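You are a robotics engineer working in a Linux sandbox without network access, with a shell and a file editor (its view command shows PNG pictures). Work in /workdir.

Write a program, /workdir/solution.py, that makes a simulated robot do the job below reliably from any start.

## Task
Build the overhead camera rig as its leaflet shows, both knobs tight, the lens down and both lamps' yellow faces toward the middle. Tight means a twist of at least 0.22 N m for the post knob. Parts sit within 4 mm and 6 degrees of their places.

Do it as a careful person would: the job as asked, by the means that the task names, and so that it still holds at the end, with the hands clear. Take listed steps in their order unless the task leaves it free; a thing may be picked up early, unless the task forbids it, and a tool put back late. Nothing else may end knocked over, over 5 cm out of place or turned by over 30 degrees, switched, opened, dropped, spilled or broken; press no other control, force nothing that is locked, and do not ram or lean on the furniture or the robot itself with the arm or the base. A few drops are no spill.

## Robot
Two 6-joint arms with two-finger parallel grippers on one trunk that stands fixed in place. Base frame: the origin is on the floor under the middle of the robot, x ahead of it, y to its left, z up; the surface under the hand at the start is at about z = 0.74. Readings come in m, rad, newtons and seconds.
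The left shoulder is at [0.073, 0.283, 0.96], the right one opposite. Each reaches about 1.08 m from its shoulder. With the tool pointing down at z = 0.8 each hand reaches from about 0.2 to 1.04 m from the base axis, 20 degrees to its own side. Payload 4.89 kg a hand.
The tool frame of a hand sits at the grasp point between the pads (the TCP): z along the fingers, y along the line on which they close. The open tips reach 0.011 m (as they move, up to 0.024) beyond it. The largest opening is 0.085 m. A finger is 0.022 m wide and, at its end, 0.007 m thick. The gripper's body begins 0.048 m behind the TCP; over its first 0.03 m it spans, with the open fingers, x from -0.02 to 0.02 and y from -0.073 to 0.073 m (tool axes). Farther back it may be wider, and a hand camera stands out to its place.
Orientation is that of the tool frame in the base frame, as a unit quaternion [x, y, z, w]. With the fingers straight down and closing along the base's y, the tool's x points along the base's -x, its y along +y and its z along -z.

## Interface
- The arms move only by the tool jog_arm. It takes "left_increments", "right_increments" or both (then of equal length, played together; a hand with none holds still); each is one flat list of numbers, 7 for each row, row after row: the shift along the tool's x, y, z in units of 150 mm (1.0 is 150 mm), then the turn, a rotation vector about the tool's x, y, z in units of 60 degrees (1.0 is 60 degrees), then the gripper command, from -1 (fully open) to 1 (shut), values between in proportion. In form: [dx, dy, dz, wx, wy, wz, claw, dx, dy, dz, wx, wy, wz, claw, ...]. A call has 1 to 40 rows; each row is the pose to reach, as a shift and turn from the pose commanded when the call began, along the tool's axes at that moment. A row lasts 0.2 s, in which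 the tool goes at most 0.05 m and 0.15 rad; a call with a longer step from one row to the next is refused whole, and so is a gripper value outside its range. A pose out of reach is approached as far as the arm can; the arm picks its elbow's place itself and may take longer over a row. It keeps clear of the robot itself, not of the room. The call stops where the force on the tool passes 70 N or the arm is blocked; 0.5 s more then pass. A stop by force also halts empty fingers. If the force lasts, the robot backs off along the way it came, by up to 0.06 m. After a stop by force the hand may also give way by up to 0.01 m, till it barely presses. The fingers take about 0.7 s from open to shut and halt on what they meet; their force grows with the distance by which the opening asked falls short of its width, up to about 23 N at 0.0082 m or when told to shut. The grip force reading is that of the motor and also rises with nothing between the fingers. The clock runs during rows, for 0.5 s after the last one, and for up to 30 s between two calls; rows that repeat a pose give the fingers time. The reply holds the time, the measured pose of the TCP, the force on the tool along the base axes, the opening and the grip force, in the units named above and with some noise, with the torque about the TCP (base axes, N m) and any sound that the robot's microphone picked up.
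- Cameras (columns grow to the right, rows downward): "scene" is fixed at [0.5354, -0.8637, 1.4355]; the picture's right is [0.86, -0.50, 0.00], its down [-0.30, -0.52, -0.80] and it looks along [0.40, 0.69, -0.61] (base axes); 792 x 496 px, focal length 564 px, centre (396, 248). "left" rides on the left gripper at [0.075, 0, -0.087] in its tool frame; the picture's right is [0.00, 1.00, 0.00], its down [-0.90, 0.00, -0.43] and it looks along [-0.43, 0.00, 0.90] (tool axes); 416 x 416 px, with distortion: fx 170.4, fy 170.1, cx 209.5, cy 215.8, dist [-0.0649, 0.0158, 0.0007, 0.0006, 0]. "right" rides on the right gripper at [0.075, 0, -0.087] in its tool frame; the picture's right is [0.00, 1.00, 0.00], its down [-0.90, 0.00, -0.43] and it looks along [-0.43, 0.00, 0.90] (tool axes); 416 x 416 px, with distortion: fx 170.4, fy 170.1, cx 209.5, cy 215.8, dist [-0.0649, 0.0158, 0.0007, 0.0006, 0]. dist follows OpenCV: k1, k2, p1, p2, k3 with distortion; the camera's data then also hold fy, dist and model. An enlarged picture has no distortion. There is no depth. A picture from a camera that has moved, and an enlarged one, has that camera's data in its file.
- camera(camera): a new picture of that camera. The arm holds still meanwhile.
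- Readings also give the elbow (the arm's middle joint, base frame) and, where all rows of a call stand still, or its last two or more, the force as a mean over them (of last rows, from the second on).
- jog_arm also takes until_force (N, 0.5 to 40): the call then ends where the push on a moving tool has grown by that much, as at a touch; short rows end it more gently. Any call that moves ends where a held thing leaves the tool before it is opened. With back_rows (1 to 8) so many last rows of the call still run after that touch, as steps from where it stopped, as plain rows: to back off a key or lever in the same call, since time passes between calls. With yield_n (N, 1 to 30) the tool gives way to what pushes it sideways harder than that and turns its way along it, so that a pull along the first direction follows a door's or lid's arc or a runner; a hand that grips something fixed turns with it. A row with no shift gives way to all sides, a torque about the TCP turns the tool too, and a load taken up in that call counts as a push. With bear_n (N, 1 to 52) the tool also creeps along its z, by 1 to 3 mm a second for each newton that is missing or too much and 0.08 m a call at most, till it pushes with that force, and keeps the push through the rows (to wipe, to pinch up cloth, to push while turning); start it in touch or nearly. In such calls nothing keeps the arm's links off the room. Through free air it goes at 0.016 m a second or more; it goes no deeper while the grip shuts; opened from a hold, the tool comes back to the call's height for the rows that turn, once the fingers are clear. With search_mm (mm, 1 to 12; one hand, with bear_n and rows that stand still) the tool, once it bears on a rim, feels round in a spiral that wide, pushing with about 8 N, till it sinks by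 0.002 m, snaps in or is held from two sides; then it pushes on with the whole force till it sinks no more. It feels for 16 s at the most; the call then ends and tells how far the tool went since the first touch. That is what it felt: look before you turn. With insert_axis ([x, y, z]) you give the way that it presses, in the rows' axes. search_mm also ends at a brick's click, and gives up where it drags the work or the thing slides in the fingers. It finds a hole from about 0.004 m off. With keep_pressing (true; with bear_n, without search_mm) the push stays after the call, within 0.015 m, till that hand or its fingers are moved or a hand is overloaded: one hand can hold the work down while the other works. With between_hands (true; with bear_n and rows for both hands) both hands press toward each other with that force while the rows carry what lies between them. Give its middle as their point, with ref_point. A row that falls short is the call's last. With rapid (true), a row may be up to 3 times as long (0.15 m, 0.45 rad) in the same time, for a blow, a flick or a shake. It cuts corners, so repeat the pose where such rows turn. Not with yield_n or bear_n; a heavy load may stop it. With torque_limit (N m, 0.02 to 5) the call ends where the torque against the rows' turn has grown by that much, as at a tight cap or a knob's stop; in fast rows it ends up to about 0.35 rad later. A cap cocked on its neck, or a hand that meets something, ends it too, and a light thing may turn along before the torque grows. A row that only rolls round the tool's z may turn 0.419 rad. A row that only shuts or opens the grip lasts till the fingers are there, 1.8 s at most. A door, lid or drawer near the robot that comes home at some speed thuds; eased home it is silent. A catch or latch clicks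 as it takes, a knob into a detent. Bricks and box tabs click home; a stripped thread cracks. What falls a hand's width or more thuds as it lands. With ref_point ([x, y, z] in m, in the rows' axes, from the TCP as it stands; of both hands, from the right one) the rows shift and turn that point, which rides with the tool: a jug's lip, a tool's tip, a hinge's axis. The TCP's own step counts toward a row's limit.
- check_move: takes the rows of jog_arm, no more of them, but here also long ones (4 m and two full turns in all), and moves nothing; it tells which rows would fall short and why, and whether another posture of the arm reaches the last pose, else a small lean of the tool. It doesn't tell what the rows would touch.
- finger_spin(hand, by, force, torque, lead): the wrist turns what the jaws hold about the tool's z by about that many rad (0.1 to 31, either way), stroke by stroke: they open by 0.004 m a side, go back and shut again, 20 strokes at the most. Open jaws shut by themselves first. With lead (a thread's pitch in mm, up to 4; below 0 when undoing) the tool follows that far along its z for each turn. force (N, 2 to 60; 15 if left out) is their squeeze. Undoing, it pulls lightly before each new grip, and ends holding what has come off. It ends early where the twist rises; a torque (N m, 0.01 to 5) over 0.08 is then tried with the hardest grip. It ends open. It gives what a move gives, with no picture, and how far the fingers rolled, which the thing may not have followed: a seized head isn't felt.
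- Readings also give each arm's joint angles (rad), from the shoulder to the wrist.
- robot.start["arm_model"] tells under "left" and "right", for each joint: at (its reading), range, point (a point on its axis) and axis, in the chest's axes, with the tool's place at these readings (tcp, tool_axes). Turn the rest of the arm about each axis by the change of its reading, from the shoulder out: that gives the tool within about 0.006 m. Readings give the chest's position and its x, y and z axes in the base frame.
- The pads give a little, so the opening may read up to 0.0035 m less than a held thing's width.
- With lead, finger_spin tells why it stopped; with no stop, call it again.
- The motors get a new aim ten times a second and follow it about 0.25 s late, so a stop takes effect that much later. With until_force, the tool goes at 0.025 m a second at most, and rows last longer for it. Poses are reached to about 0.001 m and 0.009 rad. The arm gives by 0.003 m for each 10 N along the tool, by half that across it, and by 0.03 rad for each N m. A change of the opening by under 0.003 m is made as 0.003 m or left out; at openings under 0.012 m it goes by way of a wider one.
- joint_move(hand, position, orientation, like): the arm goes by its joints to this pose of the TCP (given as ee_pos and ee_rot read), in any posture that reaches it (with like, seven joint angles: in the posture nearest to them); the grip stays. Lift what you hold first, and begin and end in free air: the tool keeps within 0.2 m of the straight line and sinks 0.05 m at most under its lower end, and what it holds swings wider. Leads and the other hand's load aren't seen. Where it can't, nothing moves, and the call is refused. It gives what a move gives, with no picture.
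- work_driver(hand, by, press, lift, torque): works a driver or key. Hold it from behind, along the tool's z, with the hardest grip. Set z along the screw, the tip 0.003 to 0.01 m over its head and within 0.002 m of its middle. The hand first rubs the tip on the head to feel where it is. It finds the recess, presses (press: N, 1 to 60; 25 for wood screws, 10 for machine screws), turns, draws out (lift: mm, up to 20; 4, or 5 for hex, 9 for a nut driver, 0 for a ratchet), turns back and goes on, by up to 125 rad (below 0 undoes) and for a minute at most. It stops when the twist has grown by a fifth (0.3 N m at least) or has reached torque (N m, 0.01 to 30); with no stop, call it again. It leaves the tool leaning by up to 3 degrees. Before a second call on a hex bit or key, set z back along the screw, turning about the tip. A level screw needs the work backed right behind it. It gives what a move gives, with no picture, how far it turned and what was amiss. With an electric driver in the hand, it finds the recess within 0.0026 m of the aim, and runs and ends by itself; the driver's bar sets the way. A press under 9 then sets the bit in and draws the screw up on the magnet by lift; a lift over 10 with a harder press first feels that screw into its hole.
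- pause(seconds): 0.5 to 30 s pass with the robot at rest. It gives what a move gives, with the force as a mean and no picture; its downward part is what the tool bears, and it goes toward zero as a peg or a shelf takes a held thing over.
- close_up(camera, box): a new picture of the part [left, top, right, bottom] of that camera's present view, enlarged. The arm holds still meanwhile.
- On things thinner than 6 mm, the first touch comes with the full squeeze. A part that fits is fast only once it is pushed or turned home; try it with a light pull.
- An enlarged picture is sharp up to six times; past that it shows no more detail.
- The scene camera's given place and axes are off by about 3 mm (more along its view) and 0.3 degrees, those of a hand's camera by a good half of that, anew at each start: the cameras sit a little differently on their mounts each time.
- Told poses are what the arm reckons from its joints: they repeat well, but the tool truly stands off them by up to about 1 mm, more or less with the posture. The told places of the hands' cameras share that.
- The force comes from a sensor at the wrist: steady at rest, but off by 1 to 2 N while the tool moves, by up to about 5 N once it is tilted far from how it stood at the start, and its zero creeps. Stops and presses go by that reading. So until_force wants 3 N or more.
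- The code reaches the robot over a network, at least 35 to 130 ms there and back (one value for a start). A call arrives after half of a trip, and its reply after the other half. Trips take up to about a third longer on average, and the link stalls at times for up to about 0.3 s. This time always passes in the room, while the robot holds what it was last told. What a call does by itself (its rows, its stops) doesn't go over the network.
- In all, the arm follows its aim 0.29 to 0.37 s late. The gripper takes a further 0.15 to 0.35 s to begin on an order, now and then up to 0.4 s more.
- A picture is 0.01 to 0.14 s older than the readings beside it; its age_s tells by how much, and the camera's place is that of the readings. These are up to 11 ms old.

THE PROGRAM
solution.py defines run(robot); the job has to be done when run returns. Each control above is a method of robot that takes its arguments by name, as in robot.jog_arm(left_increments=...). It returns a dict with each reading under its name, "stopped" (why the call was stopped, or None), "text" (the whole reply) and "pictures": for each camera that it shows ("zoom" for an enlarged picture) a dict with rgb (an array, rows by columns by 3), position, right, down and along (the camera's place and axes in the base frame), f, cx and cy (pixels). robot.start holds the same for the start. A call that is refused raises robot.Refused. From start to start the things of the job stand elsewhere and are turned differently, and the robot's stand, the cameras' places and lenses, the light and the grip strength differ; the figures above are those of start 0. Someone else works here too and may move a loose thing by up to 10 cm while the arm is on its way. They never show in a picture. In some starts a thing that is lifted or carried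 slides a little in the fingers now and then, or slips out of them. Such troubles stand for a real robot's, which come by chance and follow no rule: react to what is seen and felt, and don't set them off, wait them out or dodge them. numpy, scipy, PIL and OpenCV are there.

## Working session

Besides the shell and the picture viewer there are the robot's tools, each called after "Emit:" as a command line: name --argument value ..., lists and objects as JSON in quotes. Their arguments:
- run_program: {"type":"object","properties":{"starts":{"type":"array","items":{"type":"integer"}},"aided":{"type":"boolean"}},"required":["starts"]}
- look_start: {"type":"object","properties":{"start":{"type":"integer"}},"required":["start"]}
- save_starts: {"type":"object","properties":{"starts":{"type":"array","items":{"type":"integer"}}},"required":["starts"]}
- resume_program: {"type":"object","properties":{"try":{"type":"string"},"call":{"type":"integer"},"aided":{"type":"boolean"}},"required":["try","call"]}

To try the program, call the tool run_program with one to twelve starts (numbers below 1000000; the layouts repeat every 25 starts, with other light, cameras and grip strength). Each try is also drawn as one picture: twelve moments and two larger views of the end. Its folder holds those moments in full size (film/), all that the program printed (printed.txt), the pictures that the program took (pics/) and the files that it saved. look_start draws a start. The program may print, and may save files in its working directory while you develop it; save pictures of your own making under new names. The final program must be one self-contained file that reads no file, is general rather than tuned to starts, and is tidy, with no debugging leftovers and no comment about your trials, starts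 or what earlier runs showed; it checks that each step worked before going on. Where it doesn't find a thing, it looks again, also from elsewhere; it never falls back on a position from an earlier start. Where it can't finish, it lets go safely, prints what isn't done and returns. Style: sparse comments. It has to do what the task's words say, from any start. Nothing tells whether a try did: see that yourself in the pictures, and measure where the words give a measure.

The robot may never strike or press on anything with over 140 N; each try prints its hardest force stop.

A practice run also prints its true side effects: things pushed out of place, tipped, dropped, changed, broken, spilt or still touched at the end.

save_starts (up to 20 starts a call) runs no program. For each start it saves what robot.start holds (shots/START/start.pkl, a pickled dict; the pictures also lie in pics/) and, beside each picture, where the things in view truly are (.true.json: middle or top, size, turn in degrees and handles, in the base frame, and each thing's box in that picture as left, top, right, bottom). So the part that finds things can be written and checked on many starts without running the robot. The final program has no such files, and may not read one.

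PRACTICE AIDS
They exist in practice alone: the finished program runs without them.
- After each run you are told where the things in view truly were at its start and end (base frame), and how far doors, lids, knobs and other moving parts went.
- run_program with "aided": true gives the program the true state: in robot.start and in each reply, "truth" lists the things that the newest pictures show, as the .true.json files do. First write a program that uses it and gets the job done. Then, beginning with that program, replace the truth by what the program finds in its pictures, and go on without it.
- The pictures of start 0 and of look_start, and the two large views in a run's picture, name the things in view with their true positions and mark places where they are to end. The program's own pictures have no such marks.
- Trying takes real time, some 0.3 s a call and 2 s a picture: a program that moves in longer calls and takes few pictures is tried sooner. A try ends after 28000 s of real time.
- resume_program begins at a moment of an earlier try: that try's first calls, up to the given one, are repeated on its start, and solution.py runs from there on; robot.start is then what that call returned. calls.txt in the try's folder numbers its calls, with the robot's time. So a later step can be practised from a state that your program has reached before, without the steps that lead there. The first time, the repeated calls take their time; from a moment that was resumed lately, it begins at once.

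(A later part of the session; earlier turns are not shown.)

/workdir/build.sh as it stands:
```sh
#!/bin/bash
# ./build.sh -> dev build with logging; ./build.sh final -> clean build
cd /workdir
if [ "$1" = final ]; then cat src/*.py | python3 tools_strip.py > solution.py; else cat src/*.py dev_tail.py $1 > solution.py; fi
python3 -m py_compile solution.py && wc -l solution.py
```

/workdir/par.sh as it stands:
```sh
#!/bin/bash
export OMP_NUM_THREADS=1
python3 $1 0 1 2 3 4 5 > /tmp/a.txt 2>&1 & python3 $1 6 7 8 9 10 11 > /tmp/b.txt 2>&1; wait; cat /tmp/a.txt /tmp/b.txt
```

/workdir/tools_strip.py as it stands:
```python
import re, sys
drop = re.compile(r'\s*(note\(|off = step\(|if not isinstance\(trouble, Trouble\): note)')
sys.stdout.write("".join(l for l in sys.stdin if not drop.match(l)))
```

```bash
cd /workdir; time ./par.sh dev_detect.py | cut -c1-220; ./build.sh
```

```text
0 23s 15 base0.57 bar0.49!4mm came0.75 dish0.66 crad0.62 knob0.62!4mm knob0.59!4mm wind0.56 hood0.73 hood0.55 post0.61 post0.57 lamp0.71 lamp0.64!3mm micr0.39 0.59 1.3
1 23s 15 base0.66 bar0.71 came0.76 dish0.69 crad0.60 knob0.61 knob0.60 wind0.55 hood0.79 hood0.72 post0.59 post0.57 lamp0.83 lamp0.59 micr0.35 0.59 1.29
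2 21s 15 base0.59 bar0.46 came0.93 dish0.66 crad0.56 knob0.60 knob0.56 wind0.60 hood0.73 hood0.68 post0.59 post0.56 lamp0.66 lamp0.60 micr0.56 0.59 1.29
3 18s 15 base0.67 bar0.64 came0.82 dish0.70 crad0.63 knob0.68 knob0.66 wind0.67 hood0.76 hood0.70 post0.57 post0.53 lamp0.48 lamp0.46 micr0.64 0.59 1.29
4 18s 15 base0.62 bar0.65 came0.88 dish0.70 crad0.62 knob0.65 knob0.64 wind0.61 hood0.72 hood0.71 post0.59 post0.52 lamp0.82 lamp0.62 micr0.46 0.59 1.29
5 19s 15 base0.58 bar0.64!3mm came0.67 dish0.68 crad0.58 knob0.59 knob0.57 wind0.48 hood0.71 hood0.68 post0.57 post0.55 lamp0.77 lamp0.54 micr0.53 0.59 1.29
6 19s 15 base0.60 bar0.59 came0.90 dish0.73 crad0.58 knob0.60 knob0.60 wind0.49 hood0.72 hood0.70 post0.55 post0.51 lamp0.73 lamp0.64 micr0.54 0.59 1.29
7 26s 15 base0.55 bar0.42 came0.86 dish0.60 crad0.55!7mm knob0.64 knob0.63 wind0.71 hood0.71 hood0.53 post0.54 post0.45 lamp0.72 lamp0.53!8deg micr0.52 0.59 1.29
8 18s 15 base0.63 bar0.60 came0.92 dish0.56!5mm crad0.62 knob0.62 knob0.60!3mm wind0.59 hood0.71 hood0.66 post0.55 post0.54 lamp0.79 lamp0.58 micr0.52 0.59 1.3
9 18s 15 base0.66 bar0.69 came0.81 dish0.79 crad0.62 knob0.66!3mm knob0.65 wind0.62 hood0.76 hood0.70 post0.63 post0.63 lamp0.90 lamp0.82 micr0.59 0.59 1.3
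10 18s 15 base0.70 bar0.62 came0.78 dish0.72 crad0.67 knob0.67 knob0.62 wind0.63 hood0.78 hood0.77 post0.69 post0.62 lamp0.86 lamp0.71 micr0.53 0.59 1.3
11 19s 15 base0.66 bar0.66 came0.75 dish0.69 crad0.56 knob0.62 knob0.59 wind0.61 hood0.76 hood0.72 post0.61 post0.57 lamp0.83 lamp0.76 micr0.62 0.59 1.3
2657 solution.py
real	2m4.249s
user	3m48.080s
sys	0m0.784s
```

```bash
cd /workdir; cp -r src versions/src_033; cat tools_log.sh
```

```text
#!/bin/bash
# tools_log.sh RUNDIR [grep pattern] -> compact log
sed -e 's/np.float64(\([^)]*\))/\1/g; s/array(//g; s/\([0-9]\)\. /\1 /g; s/\([0-9]\)\.\]/\1]/g; s/-0 /0 /g; s/  */ /g; s/\[ /[/g; s/ \]/]/g' $1/log.txt | grep -E "${2:-.}" | cut -c1-${3:-200}
```

Emit:
run_program --starts '[37,42,38,39,62,67,40,41,43,44]'

```text
start 37: the program ran to its end; ended at 1584 s after 735 calls; force stops 0; side effects: none; picture: runs/033_start37/film.png
truly, at the start (base frame, m): rig base middle [0.891, -0.183, 0.76], turned -98.0 degrees; prop dish middle [1.072, -0.476, 0.756], turned 5.0 degrees; cross bar middle [0.709, -0.182, 0.754], turned -89.0 degrees; square post middle [0.794, 0.235, 0.75], turned -96.0 degrees; camera cradle middle [0.799, -0.476, 0.75], turned -116.0 degrees; pocket camera middle [1.123, -0.351, 0.766], turned 86.0 degrees; diffuser hood middle [0.947, 0.074, 0.756], turned 0.0 degrees; microphone middle [0.669, -0.555, 0.773], turned 33.0 degrees; video lamp middle [0.728, 0.11, 0.781], turned -158.0 degrees; microphone windscreen middle [0.849, -0.602, 0.761], turned 10.0 degrees; diffuser hood middle [0.79, 0.329, 0.756], turned -69.0 degrees; square post middle [0.804, 0.182, 0.75], turned -88.0 degrees; video lamp middle [0.823, 0.12, 0.781], turned 128.0 degrees; post knob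 middle [0.662, -0.463, 0.75], turned -87.0 degrees; post knob middle [0.965, -0.551, 0.75], turned 1.0 degrees; chili relish pot middle [0.677, 0.41, 0.758], turned -90.0 degrees
truly, at the end (base frame, m): rig base middle [0.762, -0.16, 0.76], turned -96.0 degrees; prop dish middle [0.783, -0.162, 0.768], turned 45.0 degrees; cross bar middle [0.782, -0.163, 0.936], turned -96.0 degrees; square post middle [0.767, -0.311, 0.848], turned -98.0 degrees; camera cradle middle [0.781, -0.163, 0.942], turned -96.0 degrees; pocket camera middle [0.781, -0.162, 0.944], turned -96.0 degrees; diffuser hood middle [0.717, -0.261, 0.82], turned -6.0 degrees; microphone middle [0.772, -0.263, 0.965], turned 58.0 degrees; video lamp middle [0.717, -0.261, 0.793], turned 174.0 degrees; microphone windscreen middle [0.772, -0.262, 0.993], turned 48.0 degrees; diffuser hood middle [0.737, -0.052, 0.82], turned -6.0 degrees; square post middle [0.797, -0.013, 0.848], turned -98.0 degrees; video lamp middle [0.737, -0.052, 0.793], turned -6.0 degrees; post knob middle [0.767, -0.311, 0.942], turned -48.0 degrees; post knob middle [0.797, -0.013, 0.942], turned -55.0 degrees; artichoke fritter middle [0.677, 0.58, 0.758], turned -73.0 degrees
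The rig is built.

start 42: the program ran to its end; ended at 1576 s after 734 calls; force stops 0; side effects: none; picture: runs/033_start42/film.png
truly, at the start (base frame, m): rig base middle [0.846, -0.026, 0.76], turned -88.0 degrees; prop dish middle [1.05, -0.308, 0.756], turned -19.0 degrees; cross bar middle [0.719, -0.062, 0.754], turned -90.0 degrees; square post middle [0.73, 0.384, 0.75], turned -101.0 degrees; camera cradle middle [1.006, -0.084, 0.75], turned 81.0 degrees; pocket camera middle [0.645, -0.321, 0.766], turned -111.0 degrees; diffuser hood middle [0.885, 0.37, 0.756], turned 46.0 degrees; microphone middle [0.909, -0.277, 0.773], turned 80.0 degrees; video lamp middle [0.723, 0.212, 0.781], turned -25.0 degrees; microphone windscreen middle [0.631, -0.053, 0.761], turned -118.0 degrees; diffuser hood middle [0.886, 0.221, 0.756], turned 19.0 degrees; square post middle [0.801, 0.3, 0.75], turned -83.0 degrees; video lamp middle [0.98, 0.202, 0.781], turned 109.0 degrees; post knob middle [0.824, -0.259, 0.75], turned -81.0 degrees; post knob middle [0.744, -0.371, 0.75], turned -74.0 degrees; chili relish pot middle [0.677, 0.56, 0.758], turned -90.0 degrees
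truly, at the end (base frame, m): rig base middle [0.822, -0.03, 0.76], turned -90.0 degrees; prop dish middle [0.843, -0.029, 0.768], turned 71.0 degrees; cross bar middle [0.843, -0.03, 0.936], turned -90.0 degrees; square post middle [0.842, -0.18, 0.848], turned -92.0 degrees; camera cradle middle [0.843, -0.031, 0.942], turned -90.0 degrees; pocket camera middle [0.842, -0.031, 0.944], turned -90.0 degrees; diffuser hood middle [0.788, 0.075, 0.82], turned 0.0 degrees; microphone middle [0.843, -0.13, 0.965], turned 95.0 degrees; video lamp middle [0.788, 0.076, 0.793], turned 0.0 degrees; microphone windscreen middle [0.843, -0.13, 0.993], turned -117.0 degrees; diffuser hood middle [0.787, -0.135, 0.82], turned 1.0 degrees; square post middle [0.843, 0.12, 0.848], turned -92.0 degrees; video lamp middle [0.787, -0.135, 0.793], turned -179.0 degrees; post knob middle [0.843, 0.12, 0.942], turned -55.0 degrees; post knob middle [0.842, -0.18, 0.942], turned -55.0 degrees; chili relish pot middle [0.677, 0.56, 0.758], turned -90.0 degrees
Trouble: the bar has left the fingers
The rig is built.

start 38: the program ran to its end; ended at 2408 s after 1277 calls; force stops 0; side effects: rg muff on the floor; picture: runs/033_start38/film.png
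truly, at the start (base frame, m): rig base middle [0.846, -0.156, 0.76], turned -86.0 degrees; prop dish middle [1.003, -0.393, 0.756], turned -122.0 degrees; cross bar middle [0.714, -0.144, 0.754], turned -89.0 degrees; square post middle [0.871, 0.241, 0.75], turned -74.0 degrees; camera cradle middle [0.778, -0.489, 0.75], turned -168.0 degrees; pocket camera middle [0.704, -0.38, 0.766], turned -7.0 degrees; diffuser hood middle [0.97, 0.085, 0.756], turned 46.0 degrees; microphone middle [0.689, -0.596, 0.773], turned -21.0 degrees; video lamp middle [0.637, -0.094, 0.781], turned 17.0 degrees; microphone windscreen middle [0.94, -0.576, 0.761], turned 92.0 degrees; diffuser hood middle [0.756, 0.078, 0.756], turned -88.0 degrees; square post middle [0.713, 0.172, 0.75], turned -92.0 degrees; video lamp middle [0.659, 0.079, 0.781], turned -84.0 degrees; post knob middle [0.903, -0.517, 0.75], turned 6.0 degrees; post knob middle [0.828, -0.597, 0.75], turned -128.0 degrees; chili relish pot middle [0.677, 0.41, 0.758], turned -90.0 degrees
truly, at the end (base frame, m): rig base middle [0.79, -0.15, 0.76], turned -84.0 degrees; prop dish middle [0.811, -0.148, 0.768], turned -87.0 degrees; cross bar middle [0.811, -0.148, 0.936], turned -84.0 degrees; square post middle [0.826, -0.297, 0.848], turned -86.0 degrees; camera cradle middle [0.81, -0.147, 0.942], turned -84.0 degrees; pocket camera middle [0.811, -0.147, 0.944], turned -83.0 degrees; diffuser hood middle [0.744, -0.049, 0.82], turned 6.0 degrees; microphone middle [0.822, -0.247, 0.965], turned 16.0 degrees; video lamp middle [0.745, -0.049, 0.793], turned 6.0 degrees; microphone windscreen middle [1.016, -0.877, 0.018], turned 100.0 degrees; diffuser hood middle [0.767, -0.257, 0.82], turned -174.0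 degrees; square post middle [0.794, 0.001, 0.848], turned -86.0 degrees; video lamp middle [0.767, -0.257, 0.793], turned -174.0 degrees; post knob middle [0.826, -0.297, 0.942], turned -176.0 degrees; post knob middle [0.794, 0.001, 0.942], turned -46.0 degrees; artichoke fritter middle [0.677, 0.58, 0.758], turned -73.0 degrees
Trouble: the knob has left the fingers
Trouble: the windscreen does not show in the fingers
Trouble: the windscreen is not found
Trouble: the windscreen is not found
Trouble: the windscreen is not found
Trouble: the windscreen is not found
Trouble: the windscreen is not found
Not done: windscreen

start 39: the program ran to its end; ended at 1724 s after 778 calls; force stops 0; side effects: none; picture: runs/033_start39/film.png
truly, at the start (base frame, m): rig base middle [0.957, -0.114, 0.76], turned 177.0 degrees; prop dish middle [0.891, -0.3, 0.756], turned -110.0 degrees; cross bar middle [0.707, -0.025, 0.754], turned -90.0 degrees; square post middle [0.835, 0.386, 0.75], turned -75.0 degrees; camera cradle middle [0.782, -0.327, 0.75], turned -82.0 degrees; pocket camera middle [0.682, -0.268, 0.766], turned -89.0 degrees; diffuser hood middle [0.82, 0.172, 0.756], turned -101.0 degrees; microphone middle [0.616, -0.29, 0.773], turned 168.0 degrees; video lamp middle [0.934, 0.205, 0.781], turned 169.0 degrees; microphone windscreen middle [0.665, -0.455, 0.761], turned 28.0 degrees; diffuser hood middle [0.8, 0.044, 0.756], turned 169.0 degrees; square post middle [0.775, 0.296, 0.75], turned -100.0 degrees; video lamp middle [0.747, 0.223, 0.781], turned -94.0 degrees; post knob middle [0.885, -0.411, 0.75], turned -175.0 degrees; post knob middle [0.679, -0.364, 0.75], turned 103.0 degrees; chili relish pot middle [0.677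, 0.56, 0.758], turned -90.0 degrees
truly, at the end (base frame, m): rig base middle [0.87, -0.04, 0.76], turned 97.0 degrees; prop dish middle [0.851, -0.042, 0.768], turned -88.0 degrees; cross bar middle [0.85, -0.042, 0.936], turned 97.0 degrees; square post middle [0.832, 0.107, 0.848], turned -85.0 degrees; camera cradle middle [0.85, -0.042, 0.942], turned -83.0 degrees; pocket camera middle [0.849, -0.042, 0.944], turned 97.0 degrees; diffuser hood middle [0.892, 0.069, 0.82], turned -173.0 degrees; microphone middle [0.837, 0.057, 0.965], turned -171.0 degrees; video lamp middle [0.917, -0.14, 0.793], turned -173.0 degrees; microphone windscreen middle [0.838, 0.057, 0.993], turned 68.0 degrees; diffuser hood middle [0.917, -0.141, 0.82], turned -173.0 degrees; square post middle [0.868, -0.191, 0.848], turned -85.0 degrees; video lamp middle [0.892, 0.069, 0.793], turned 7.0 degrees; post knob middle [0.832, 0.107, 0.942], turned -147.0 degrees; post knob middle [0.868, -0.191, 0.942], turned 141.0 degrees; chili relish pot middle [0.677, 0.56, 0.758], turned -90.0 degrees
Trouble: the knob is not where it was
The rig is built.

start 62: the program ran to its end; ended at 1816 s after 842 calls; force stops 0; side effects: none; picture: runs/033_start62/film.png
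truly, at the start (base frame, m): rig base middle [0.891, -0.183, 0.76], turned -98.0 degrees; prop dish middle [1.072, -0.476, 0.756], turned 5.0 degrees; cross bar middle [0.709, -0.182, 0.754], turned -89.0 degrees; square post middle [0.794, 0.235, 0.75], turned -96.0 degrees; camera cradle middle [0.799, -0.476, 0.75], turned -116.0 degrees; pocket camera middle [1.123, -0.351, 0.766], turned 86.0 degrees; diffuser hood middle [0.947, 0.074, 0.756], turned 0.0 degrees; microphone middle [0.669, -0.555, 0.773], turned 33.0 degrees; video lamp middle [0.728, 0.11, 0.781], turned -158.0 degrees; microphone windscreen middle [0.849, -0.602, 0.761], turned 10.0 degrees; diffuser hood middle [0.79, 0.329, 0.756], turned -69.0 degrees; square post middle [0.804, 0.182, 0.75], turned -88.0 degrees; video lamp middle [0.823, 0.12, 0.781], turned 128.0 degrees; post knob middle [0.662, -0.463, 0.75], turned -87.0 degrees; post knob middle [0.965, -0.551, 0.75], turned 1.0 degrees; chili relish pot middle [0.677, 0.41, 0.758], turned -90.0 degrees
truly, at the end (base frame, m): rig base middle [0.762, -0.162, 0.76], turned -96.0 degrees; prop dish middle [0.784, -0.164, 0.768], turned 44.0 degrees; cross bar middle [0.784, -0.164, 0.936], turned -96.0 degrees; square post middle [0.767, -0.313, 0.848], turned 82.0 degrees; camera cradle middle [0.783, -0.163, 0.942], turned -96.0 degrees; pocket camera middle [0.783, -0.163, 0.944], turned -95.0 degrees; diffuser hood middle [0.717, -0.263, 0.82], turned -6.0 degrees; microphone middle [0.774, -0.263, 0.965], turned 58.0 degrees; video lamp middle [0.717, -0.263, 0.793], turned 174.0 degrees; microphone windscreen middle [0.773, -0.262, 0.993], turned 35.0 degrees; diffuser hood middle [0.739, -0.054, 0.82], turned -6.0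 degrees; square post middle [0.797, -0.015, 0.848], turned -98.0 degrees; video lamp middle [0.738, -0.054, 0.793], turned -6.0 degrees; post knob middle [0.767, -0.313, 0.942], turned -50.0 degrees; post knob middle [0.797, -0.015, 0.942], turned -53.0 degrees; artichoke fritter middle [0.677, 0.58, 0.758], turned -73.0 degrees
Trouble: the bar is not where it was
Trouble: the post has left the fingers
The rig is built.

start 67: the program ran to its end; ended at 1528 s after 646 calls; force stops 0; side effects: none; picture: runs/033_start67/film.png
truly, at the start (base frame, m): rig base middle [0.846, -0.026, 0.76], turned -88.0 degrees; prop dish middle [1.05, -0.308, 0.756], turned -19.0 degrees; cross bar middle [0.719, -0.062, 0.754], turned -90.0 degrees; square post middle [0.73, 0.384, 0.75], turned -101.0 degrees; camera cradle middle [1.006, -0.084, 0.75], turned 81.0 degrees; pocket camera middle [0.645, -0.321, 0.766], turned -111.0 degrees; diffuser hood middle [0.885, 0.37, 0.756], turned 46.0 degrees; microphone middle [0.909, -0.277, 0.773], turned 80.0 degrees; video lamp middle [0.723, 0.212, 0.781], turned -25.0 degrees; microphone windscreen middle [0.631, -0.053, 0.761], turned -118.0 degrees; diffuser hood middle [0.886, 0.221, 0.756], turned 19.0 degrees; square post middle [0.801, 0.3, 0.75], turned -83.0 degrees; video lamp middle [0.98, 0.202, 0.781], turned 109.0 degrees; post knob middle [0.824, -0.259, 0.75], turned -81.0 degrees; post knob middle [0.744, -0.371, 0.75], turned -74.0 degrees; chili relish pot middle [0.677, 0.56, 0.758], turned -90.0 degrees
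truly, at the end (base frame, m): rig base middle [0.821, -0.029, 0.76], turned -90.0 degrees; prop dish middle [0.842, -0.029, 0.768], turned 71.0 degrees; cross bar middle [0.841, -0.029, 0.936], turned -90.0 degrees; square post middle [0.841, -0.18, 0.848], turned -92.0 degrees; camera cradle middle [0.842, -0.029, 0.942], turned -90.0 degrees; pocket camera middle [0.842, -0.03, 0.944], turned -90.0 degrees; diffuser hood middle [0.787, 0.075, 0.82], turned 0.0 degrees; microphone middle [0.84, -0.129, 0.965], turned 94.0 degrees; video lamp middle [0.787, 0.075, 0.793], turned 0.0 degrees; microphone windscreen middle [0.841, -0.129, 0.993], turned -116.0 degrees; diffuser hood middle [0.787, -0.134, 0.82], turned 0.0 degrees; square post middle [0.841, 0.121, 0.848], turned -92.0 degrees; video lamp middle [0.787, -0.134, 0.793], turned 180.0 degrees; post knob middle [0.841, 0.121, 0.942], turned -55.0 degrees; post knob middle [0.841, -0.18, 0.942], turned -53.0 degrees; chili relish pot middle [0.677, 0.56, 0.758], turned -90.0 degrees
The rig is built.

start 40: the program ran to its end; ended at 1374 s after 612 calls; force stops 0; side effects: none; picture: runs/033_start40/film.png
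truly, at the start (base frame, m): rig base middle [0.839, -0.091, 0.76], turned -92.0 degrees; prop dish middle [1.015, -0.137, 0.756], turned -32.0 degrees; cross bar middle [0.704, 0.007, 0.754], turned -83.0 degrees; square post middle [0.769, 0.336, 0.75], turned -90.0 degrees; camera cradle middle [0.666, -0.254, 0.75], turned -72.0 degrees; pocket camera middle [0.964, -0.353, 0.766], turned -96.0 degrees; diffuser hood middle [0.862, 0.163, 0.756], turned -17.0 degrees; microphone middle [1.062, -0.394, 0.773], turned -112.0 degrees; video lamp middle [0.783, 0.154, 0.781], turned 77.0 degrees; microphone windscreen middle [0.651, -0.406, 0.761], turned -112.0 degrees; diffuser hood middle [0.643, 0.244, 0.756], turned 91.0 degrees; square post middle [0.812, 0.281, 0.75], turned -85.0 degrees; video lamp middle [0.894, 0.231, 0.781], turned -5.0 degrees; post knob middle [0.822, -0.406, 0.75], turned 90.0 degrees; post knob middle [0.818, -0.488, 0.75], turned 77.0 degrees; chili relish pot middle [0.677, 0.51, 0.758], turned -90.0 degrees
truly, at the end (base frame, m): rig base middle [0.83, -0.072, 0.76], turned -84.0 degrees; prop dish middle [0.85, -0.07, 0.768], turned 33.0 degrees; cross bar middle [0.851, -0.07, 0.936], turned -84.0 degrees; square post middle [0.865, -0.219, 0.848], turned -177.0 degrees; camera cradle middle [0.85, -0.07, 0.942], turned 96.0 degrees; pocket camera middle [0.851, -0.071, 0.944], turned -84.0 degrees; diffuser hood middle [0.785, 0.028, 0.82], turned 6.0 degrees; microphone middle [0.86, -0.17, 0.965], turned -106.0 degrees; video lamp middle [0.805, -0.18, 0.793], turned -174.0 degrees; microphone windscreen middle [0.861, -0.17, 0.993], turned -97.0 degrees; diffuser hood middle [0.806, -0.18, 0.82], turned 6.0 degrees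; square post middle [0.835, 0.079, 0.848], turned -87.0 degrees; video lamp middle [0.786, 0.028, 0.793], turned 6.0 degrees; post knob middle [0.835, 0.079, 0.942], turned 105.0 degrees; post knob middle [0.865, -0.219, 0.942], turned 103.0 degrees; artichoke fritter middle [0.677, 0.61, 0.758], turned -114.0 degrees
The rig is built.

start 41: the program ran to its end; ended at 1493 s after 669 calls; force stops 0; side effects: none; picture: runs/033_start41/film.png
truly, at the start (base frame, m): rig base middle [0.871, -0.028, 0.76], turned -90.0 degrees; prop dish middle [0.939, -0.31, 0.756], turned -16.0 degrees; cross bar middle [0.741, -0.006, 0.754], turned -90.0 degrees; square post middle [0.926, 0.423, 0.75], turned -114.0 degrees; camera cradle middle [0.716, -0.427, 0.75], turned -113.0 degrees; pocket camera middle [0.787, -0.286, 0.766], turned 141.0 degrees; diffuser hood middle [0.753, 0.254, 0.756], turned 160.0 degrees; microphone middle [0.673, -0.152, 0.773], turned 149.0 degrees; video lamp middle [0.735, 0.431, 0.781], turned -58.0 degrees; microphone windscreen middle [0.944, -0.459, 0.761], turned 121.0 degrees; diffuser hood middle [0.843, 0.23, 0.756], turned -163.0 degrees; square post middle [0.798, 0.326, 0.75], turned -89.0 degrees; video lamp middle [0.951, 0.332, 0.781], turned -143.0 degrees; post knob middle [1.015, -0.166, 0.75], turned 41.0 degrees; post knob middle [0.872, -0.422, 0.75], turned 171.0 degrees; chili relish pot middle [0.727, 0.56, 0.758], turned -90.0 degrees
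truly, at the end (base frame, m): rig base middle [0.822, -0.03, 0.76], turned -90.0 degrees; prop dish middle [0.842, -0.03, 0.768], turned 14.0 degrees; cross bar middle [0.843, -0.031, 0.936], turned -90.0 degrees; square post middle [0.842, -0.18, 0.848], turned -92.0 degrees; camera cradle middle [0.843, -0.03, 0.942], turned -90.0 degrees; pocket camera middle [0.844, -0.03, 0.944], turned -90.0 degrees; diffuser hood middle [0.787, -0.135, 0.82], turned -180.0 degrees; microphone middle [0.843, -0.131, 0.965], turned 149.0 degrees; video lamp middle [0.788, 0.075, 0.793], turned 0.0 degrees; microphone windscreen middle [0.842, -0.131, 0.993], turned 154.0 degrees; diffuser hood middle [0.787, 0.076, 0.82], turned -180.0 degrees; square post middle [0.843, 0.12, 0.848], turned -92.0 degrees; video lamp middle [0.787, -0.134, 0.793], turned -180.0 degrees; post knob middle [0.843, 0.12, 0.942], turned 92.0 degrees; post knob middle [0.842, -0.179, 0.942], turned 173.0 degrees; chili relish pot middle [0.727, 0.56, 0.758], turned -90.0 degrees
The rig is built.

start 43: the program ran to its end; ended at 1450 s after 653 calls; force stops 0; side effects: none; picture: runs/033_start43/film.png
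truly, at the start (base frame, m): rig base middle [0.859, -0.167, 0.76], turned -97.0 degrees; prop dish middle [0.82, -0.442, 0.756], turned 173.0 degrees; cross bar middle [0.715, -0.193, 0.754], turned -92.0 degrees; square post middle [0.76, 0.27, 0.75], turned -75.0 degrees; camera cradle middle [0.733, -0.559, 0.75], turned -7.0 degrees; pocket camera middle [0.694, -0.44, 0.766], turned 64.0 degrees; diffuser hood middle [0.829, 0.053, 0.756], turned -23.0 degrees; microphone middle [0.685, -0.643, 0.773], turned -15.0 degrees; video lamp middle [0.875, 0.176, 0.781], turned 97.0 degrees; microphone windscreen middle [0.633, -0.23, 0.761], turned 133.0 degrees; diffuser hood middle [0.682, 0.06, 0.756], turned 82.0 degrees; square post middle [0.845, 0.107, 0.75], turned -90.0 degrees; video lamp middle [0.643, -0.16, 0.781], turned -47.0 degrees; post knob middle [0.916, -0.451, 0.75], turned -177.0 degrees; post knob middle [1.009, -0.275, 0.75], turned 156.0 degrees; chili relish pot middle [0.677, 0.41, 0.758], turned -90.0 degrees
truly, at the end (base frame, m): rig base middle [0.773, -0.163, 0.76], turned -96.0 degrees; prop dish middle [0.793, -0.164, 0.768], turned -162.0 degrees; cross bar middle [0.793, -0.166, 0.936], turned -96.0 degrees; square post middle [0.808, -0.016, 0.848], turned -98.0 degrees; camera cradle middle [0.794, -0.165, 0.942], turned 84.0 degrees; pocket camera middle [0.794, -0.165, 0.944], turned -96.0 degrees; diffuser hood middle [0.75, -0.054, 0.82], turned -6.0 degrees; microphone middle [0.784, -0.265, 0.965], turned 10.0 degrees; video lamp middle [0.75, -0.054, 0.793], turned -6.0 degrees; microphone windscreen middle [0.784, -0.265, 0.993], turned 141.0 degrees; diffuser hood middle [0.727, -0.263, 0.82], turned -6.0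 degrees; square post middle [0.778, -0.314, 0.848], turned -98.0 degrees; video lamp middle [0.727, -0.264, 0.793], turned 174.0 degrees; post knob middle [0.778, -0.314, 0.942], turned 158.0 degrees; post knob middle [0.808, -0.016, 0.942], turned 90.0 degrees; artichoke fritter middle [0.677, 0.58, 0.758], turned -73.0 degrees
The rig is built.

start 44: the program ran to its end; ended at 1800 s after 845 calls; force stops 0; side effects: none; picture: runs/033_start44/film.png
truly, at the start (base frame, m): rig base middle [0.854, -0.075, 0.76], turned -87.0 degrees; prop dish middle [1.104, -0.243, 0.756], turned 66.0 degrees; cross bar middle [0.72, -0.083, 0.754], turned -87.0 degrees; square post middle [0.822, 0.34, 0.75], turned -99.0 degrees; camera cradle middle [0.787, -0.35, 0.75], turned -90.0 degrees; pocket camera middle [0.668, -0.344, 0.766], turned 15.0 degrees; diffuser hood middle [0.818, 0.412, 0.756], turned 167.0 degrees; microphone middle [0.8, -0.48, 0.773], turned -46.0 degrees; video lamp middle [0.641, 0.002, 0.781], turned 112.0 degrees; microphone windscreen middle [0.959, -0.422, 0.761], turned -42.0 degrees; diffuser hood middle [0.735, 0.141, 0.756], turned 95.0 degrees; square post middle [0.8, 0.238, 0.75], turned -76.0 degrees; video lamp middle [0.664, 0.19, 0.781], turned -128.0 degrees; post knob middle [0.737, -0.478, 0.75], turned -139.0 degrees; post knob middle [0.953, -0.299, 0.75], turned -150.0 degrees; chili relish pot middle [0.677, 0.51, 0.758], turned -90.0 degrees
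truly, at the end (base frame, m): rig base middle [0.831, -0.071, 0.76], turned -84.0 degrees; prop dish middle [0.851, -0.07, 0.768], turned 41.0 degrees; cross bar middle [0.852, -0.068, 0.936], turned -84.0 degrees; square post middle [0.866, -0.219, 0.848], turned -176.0 degrees; camera cradle middle [0.851, -0.069, 0.942], turned 96.0 degrees; pocket camera middle [0.851, -0.069, 0.944], turned -84.0 degrees; diffuser hood middle [0.785, 0.03, 0.82], turned -174.0 degrees; microphone middle [0.861, -0.167, 0.965], turned -25.0 degrees; video lamp middle [0.786, 0.03, 0.793], turned 6.0 degrees; microphone windscreen middle [0.861, -0.167, 0.993], turned -22.0 degrees; diffuser hood middle [0.807, -0.179, 0.82], turned 5.0 degrees; square post middle [0.836, 0.08, 0.848], turned -86.0 degrees; video lamp middle [0.807, -0.179, 0.793], turned -174.0 degrees; post knob middle [0.866, -0.219, 0.942], turned 172.0 degrees; post knob middle [0.836, 0.08, 0.942], turned -116.0 degrees; artichoke fritter middle [0.677, 0.61, 0.758], turned -114.0 degrees
Trouble: the bar does not show in the fingers
Trouble: the post has left the fingers
The rig is built.
```

```bash
cd /workdir; ./tools_log.sh runs/033_start38 . 220 | grep -n "MOUNT windscreen" ; ./tools_log.sh runs/033_start38 . 220 | sed -n '/MOUNT microphone/,$p' | head -50; ./tools_log.sh runs/033_start37 "NUDGE|pushed|loose camera|FETCH" 200
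```

```text
206:[719] MOUNT windscreen 0.04 -1 lean [10, 10] t 1617.0
[680] MOUNT microphone 0.0 -1 lean [0, 0] t 1549.7
[686] fixed bar 0.54 534 [2.3 2 1.1 0.8 3.8 2.9] [0.1 0.1 0.2]
[690] loose microphone [0.37] [0.4 -1.1 -1.3 0 0 0]
[692] last 0.63 265
[700] grip right 0.0176 0.018 [0.5 -0.6 0.5 2 -2.3 -0.1]
[702] load [0.74, 0.78, 0.78] [0 0 0 0.1 -0.6 0] 0.0176
[704] load [0.78, 0.83, 0.83] [0 0 0 0.1 -0.6 0] 0.0176
[706] load [0.72, 0.76, 0.76] [0 0 0 0.1 -0.6 0] 0.0176
[712] probe [0 0] [0.3 0.2 22.3 5.3 -0.6 0.2] -> 0.8 True
[719] fixed microphone 0.61 370 [-0.8 0 3.3 1.6 -0.7 0.5] [0 0 0.1]
[719] VERIFY microphone 0.61 [-0.8 0 3.3] 0.1
[719] MOUNT windscreen 0.04 -1 lean [10, 10] t 1617.0
[725] fixed microphone 0.55 489 [0 0 -2 0.1 -4.5 -17.4] [0.1 0.1 0.1]
[729] loose windscreen [0.48] [0.7 -0.6 1.1 0 0 0]
[731] last 0.53 152
[739] grip right 0.0344 0.036 [-0.1 0.3 0 2.7 -5.6 1]
[741] load SLID [0.24, 0.43, 0.5] [0.8 -0.2 -0.8 -6.5 -46.3 -0.4] 0.0344
[742] TEXT ['heard: thud', 'stopped in row 15 (right hand): the held thing left the tool; the commanded pose is now the measured one']
[742] STOP jog_arm stopped in row 15 (right hand): the held thing left the tool; the commanded pose is now the measured one
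[745] wide 0.08 89 True [-1.3 -0.2 -6 -0.1 -2.8 0.1]
[745] load SLID [0.02, 0.03, 0.06] [-1.6 0.1 -5.3 0 -29.5 0] 0.0332
[745] PRINT Trouble: the windscreen does not show in the fingers
[746] TEXT ['heard: thud, thud']
[749] wide 0.11 81 True [-6.8 0.1 -4.7 -0.4 -390.7 -0.5]
[749] load SLID [0.01, 0.01, 0.11] [-6.8 0.1 -4.7 -0.4 -390.7 -0.5] 0.0332
[749] aside failed the windscreen does not show in the fingers
[802] base seen 0.54 [0.9 -0.1 -0.1 0 0 -1.5]
[802] rough []
[808] found []
[808] at seat windscreen 0.2 407 0.06
[854] base seen 0.51 [1.6 0.9 -0.2 0 0 -0.9]
[854] rough []
[860] found []
[860] at seat windscreen 0.15 382 0.08
[860] PRINT Trouble: the windscreen is not found
[906] base seen 0.43 [-0.1 -0.1 0.2 0 0 -3.1]
[906] rough []
[912] found []
[912] at seat windscreen 0.15 738 0.1
[958] base seen 0.54 [1.2 -0.2 -0.2 0 0 -1.7]
[958] rough []
[964] found []
[964] at seat windscreen 0.16 409 0.13
[964] PRINT Trouble: the windscreen is not found
[1010] base seen 0.53 [1.5 1.1 -0.3 0 0 -1.1]
[1010] rough []
[1016] found []
[1016] at seat windscreen 0.16 382 0.07
[1062] base seen 0.42 [0.1 0.2 -0.1 0 0 -3.9]
[1062] rough []
[150] NUDGE camera 4.31 -1 [1082.9 -420.8 793.4] [0.6 0.1 -0.8] -22
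[157] loose camera [0.96, 0.95] [1.6 -0.8 0.6 0.6 1.4 -1.4]
[159] pushed None [-2.5 -0.7 1]
[164] loose camera [0.84, 0.84] [-0.7 3 0.1 -1.8 -0.2 50.4]
[164] NUDGE camera 2.29 -1 [1065.7 -398.9 795.1] [0.6 0.1 -0.8] -22
[170] loose camera [0.91, 0.91] [0 0 -0.5 1.5 0.4 0.7]
[172] pushed None [-2.9 -0.2 2.2]
[177] loose camera [0.89, 0.89] [0.4 3.3 -0.1 0 0 79.9]
[177] NUDGE camera 1.27 -1 [1057.2 -373 794] [0.6 0.1 -0.8] -11
[183] loose camera [0.73, 0.72] [0.4 0.3 -0.5 0.9 -2.6 2.1]
[185] pushed None [-3.4 -1 1.2]
[190] loose camera [0.65, 0.64] [0.8 2.3 0.4 -2 2.3 25.3]
[190] NUDGE camera 1.27 -1 [1055.4 -355.4 793.9] [0.6 0 -0.8] -11
[196] loose camera [0.58, 0.57] [0.3 -0.1 -0.1 1.7 -2.2 2.9]
[198] pushed None [-3.7 -1.3 1.3]
[203] loose camera [0.61, 0.61] [1.8 1.9 -0.3 0 0 26.2]
[203] FETCH camera 3.0314
[209] loose camera [0.33, 0.32] [0.4 -0.2 0.3 -1.8 1.2 -2.8]
[229] loose camera [0.55, 0.54] [0.3 0.7 -1.4 1.2 1.9 -1]
[229] FETCH knob 0.5676
[642] loose camera [0.8, 0.8] [-0.1 -0.4 0.3 0 0 -0.2]
```

```bash
cd /workdir; ls runs/033_start38/film | head -20; sed -n 738,748p runs/033_start38/calls.txt | cut -c1-400; python3 tools_fits.py runs/033 /tmp/o.png 38:729 38:741p 38:741 38:745r 2>&1 | tail -3; grep -h -c "windscreen has left\|windscreen does not show" runs/0[23]*/printed.txt | sort | uniq -c;  grep -l "windscreen has left\|windscreen does not show" runs/0[23]*/printed.txt
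```

```text
00_0s.png
01_78s.png
02_141s.png
03_202s.png
04_334s.png
05_520s.png
06_810s.png
07_1091s.png
08_1423s.png
09_1670s.png
10_2055s.png
11_2408s.png
738 1648.4 s jog_arm
739 1649.5 s jog_arm
740 1651.4 s jog_arm
741 1651.5 s close_up
742 1655.3 s jog_arm
743 1655.4 s close_up
744 1655.6 s close_up
745 1655.8 s close_up
746 1659.1 s jog_arm
747 1659.2 s close_up
748 1659.4 s close_up
     82 0
      8 1
runs/025_start2/printed.txt
runs/028_start47/printed.txt
runs/028_start51/printed.txt
runs/028_start53/printed.txt
runs/028_start55/printed.txt
runs/028_start56/printed.txt
runs/028_start58/printed.txt
runs/033_start38/printed.txt
```

View /tmp/o.png

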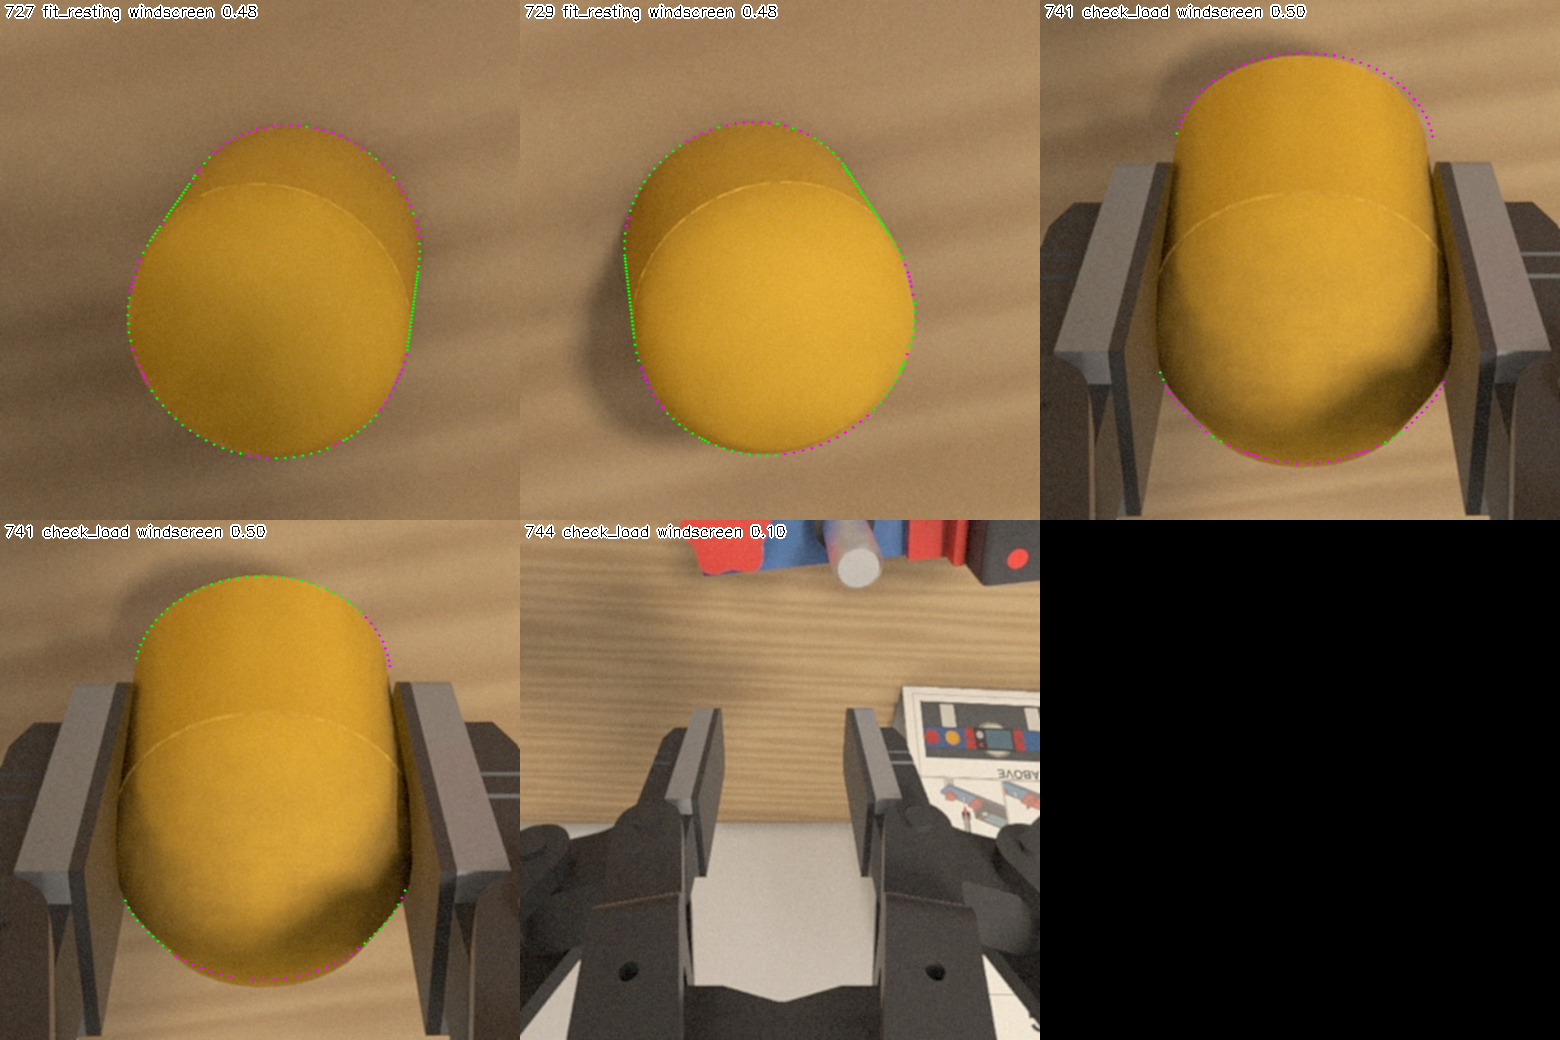

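View /workdir/runs/033_start38/film/09_1670s.png

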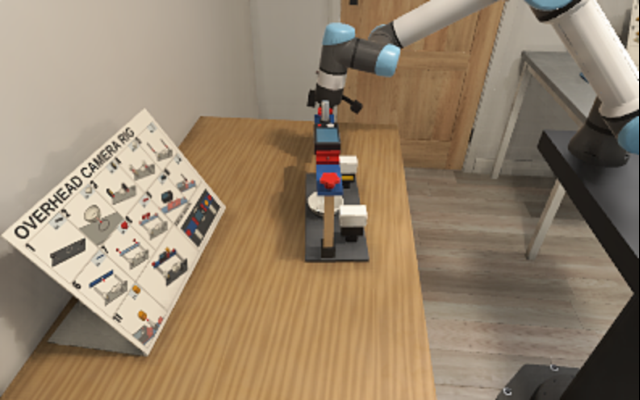

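```bash
cd /workdir; for s in 44 62 39 42; do echo "== $s"; ./tools_log.sh runs/033_start$s . 200 | grep -B5 -A5 "PRINT Trouble" | cut -c1-190 | head -26; done; grep -h "DRAWN" runs/033*/log.txt | cut -c1-160
```

```text
== 44
[91] grip left 0.0499 0.05 [0.3 0.4 0.2 -2 -2.7 -1]
[93] load [0.77, 0.78, 0.78] [0 0 0 0 0.1 0] 0.0499
[94] STOP jog_arm stopped in row 5 (left hand): the held thing left the tool; the commanded pose is now the measured one
[97] wide 0.3 139 True [-2.2 0.5 -2.6 0.6 8.1 -2.3]
[97] load [0.28, 0.29, 0.32] [0 0 0 0 0 -0] 0.0262
[97] PRINT Trouble: the bar does not show in the fingers
[98] aside failed the bar has left the fingers
[146] rough [('bar', 0.62, [707.9, -84.9, 753.6]), [-0., 0., 1]))]
[154] found [('bar', 0.63, [708.7, -84.5, 752.7]), [-0., 0., 1]))]
[161] fixed base 0.57 797 [-0.7 -1.6 -0.1 6.8 3.4 -1] [0.1 0.1 0.2]
[163] last 0.62 250
--
[458] loose post [0.44, 0.43] [-0.8 -0.6 -0.4 0 0 -2.8]
[460] last 0.75 388
[467] grip left 0.0198 0.02 [0.9 0.2 -0.5 -2.9 -3 -3.9]
[469] load [0.7, 0.75, 0.76] [0 0 0 0 0.4 0.1] 0.0198
[470] STOP jog_arm stopped in row 6 (left hand): the held thing left the tool; the commanded pose is now the measured one
[470] PRINT Trouble: the post has left the fingers
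[518] base seen 0.56 [0.2 1.7 -0.5 0 0 1.5]
[518] rough [('post', 0.57, [843.7, 218.1, 750.4]), [-1., 0., 0]))]
[527] found [('post', 0.57, [843.7, 218 , 750.6]), [-1., -0., -0]))]
[527] FETCH post 1.2817
[533] loose post [0.76, 0.65] [-0.4 -0.2 -0.9 0 0 -0.3]
== 62
[48] found 15
[48] BLOCKER bar 0.9201
[55] loose bar [0.71, 0.71] [-0.2 -0.5 0.3 0 0 -1.1]
[57] last 0.06 324
[57] PRINT Trouble: the bar is not where it was
[102] rough [('bar', 0.63, [735.5, -105.3, 753.9]), [0., 0., 1]))]
[110] found [('bar', 0.61, [735.7, -104.9, 753.6]), [-0., -0., 1]))]
[110] BLOCKER bar 0.8756
[116] loose bar [0.73, 0.73] [-0.9 -0.8 0.1 -0.2 -1.3 0.9]
[118] last 0.81 306
--
[437] last 0.85 378
[443] grip left 0.02 0.02 [0.3 -0.5 -0.2 -2.3 0.2 2.1]
[445] load [0.83, 0.83, 0.84] [0 0 0 0 0 0.4] 0.02
[446] TEXT ['heard: thud', 'stopped in row 19 (left hand): the held thing left the tool; the commanded pose is now the measured one']
[446] STOP jog_arm stopped in row 19 (left hand): the held thing left the tool; the commanded pose is now the measured one
[446] PRINT Trouble: the post has left the fingers
[494] base seen 0.62 [-0.6 0.5 -0.9 0 0 4]
[494] rough [('post', 0.5, [865.8, 46.3, 748.4]), [-1., 0., -0]))]
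[501] found [('post', 0.63, [866.1, 46.6, 750.8]), [-1., 0., 0]))]
[501] FETCH post 1.3983
[507] loose post [0.74, 0.67] [-2.3 0 -0.8 0 0 -2.3]
== 39
[195] load SUNK [0.43, 0.62, 0.63] [-0.2 -0.4 0.5 8.9 10.4 6.9] 0.0385
[197] load [0.58, 0.63, 0.64] [0 0 0 0.2 0.1 0.5] 0.0385
[199] load [0.51, 0.57, 0.58] [0 0 0 0.1 0.1 1.1] 0.0385
[200] set down -0.001 [-0.5 0 1.1]
[207] loose knob [0.0] [5.7 -0.2 0 0 0 -11.1]
[207] PRINT Trouble: the knob is not where it was
[253] rough [('knob', 0.61, [686.5, -188.4, 749.8]), [0., -0., 1]))]
[263] found [('knob', 0.58, [685.8, -188.1, 749.5]), [0., -0., 1]))]
[263] FETCH lamp 0.5415
[270] loose lamp [0.41, 0.4] [-0.8 0.1 -0.2 0.1 -1.5 0.5]
[272] last 0.68 303
== 42
[54] loose bar [0.71, 0.71] [-2.1 -0.7 -0.1 0 0 -2.5]
[56] last 0.87 337
[60] grip right 0.0501 0.05 [0.4 -0.4 -0.7 -0.5 0.4 -1]
[62] load [0.81, 0.83, 0.84] [0 0 0 0 0 -0.4] 0.0501
[63] STOP jog_arm stopped in row 4 (right hand): the held thing left the tool; the commanded pose is now the measured one
[63] PRINT Trouble: the bar has left the fingers
[112] rough [('bar', 0.67, [725.3, -82 , 753.9]), [0., 0., 1]))]
[120] found [('bar', 0.65, [725.3, -82 , 753.5]), [0., -0., 1]))]
[120] BLOCKER bar 1.0618
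[126] loose bar [0.7, 0.7] [-1.3 -0.9 -1 -0.2 -1.1 0.6]
[128] last 0.84 322
```

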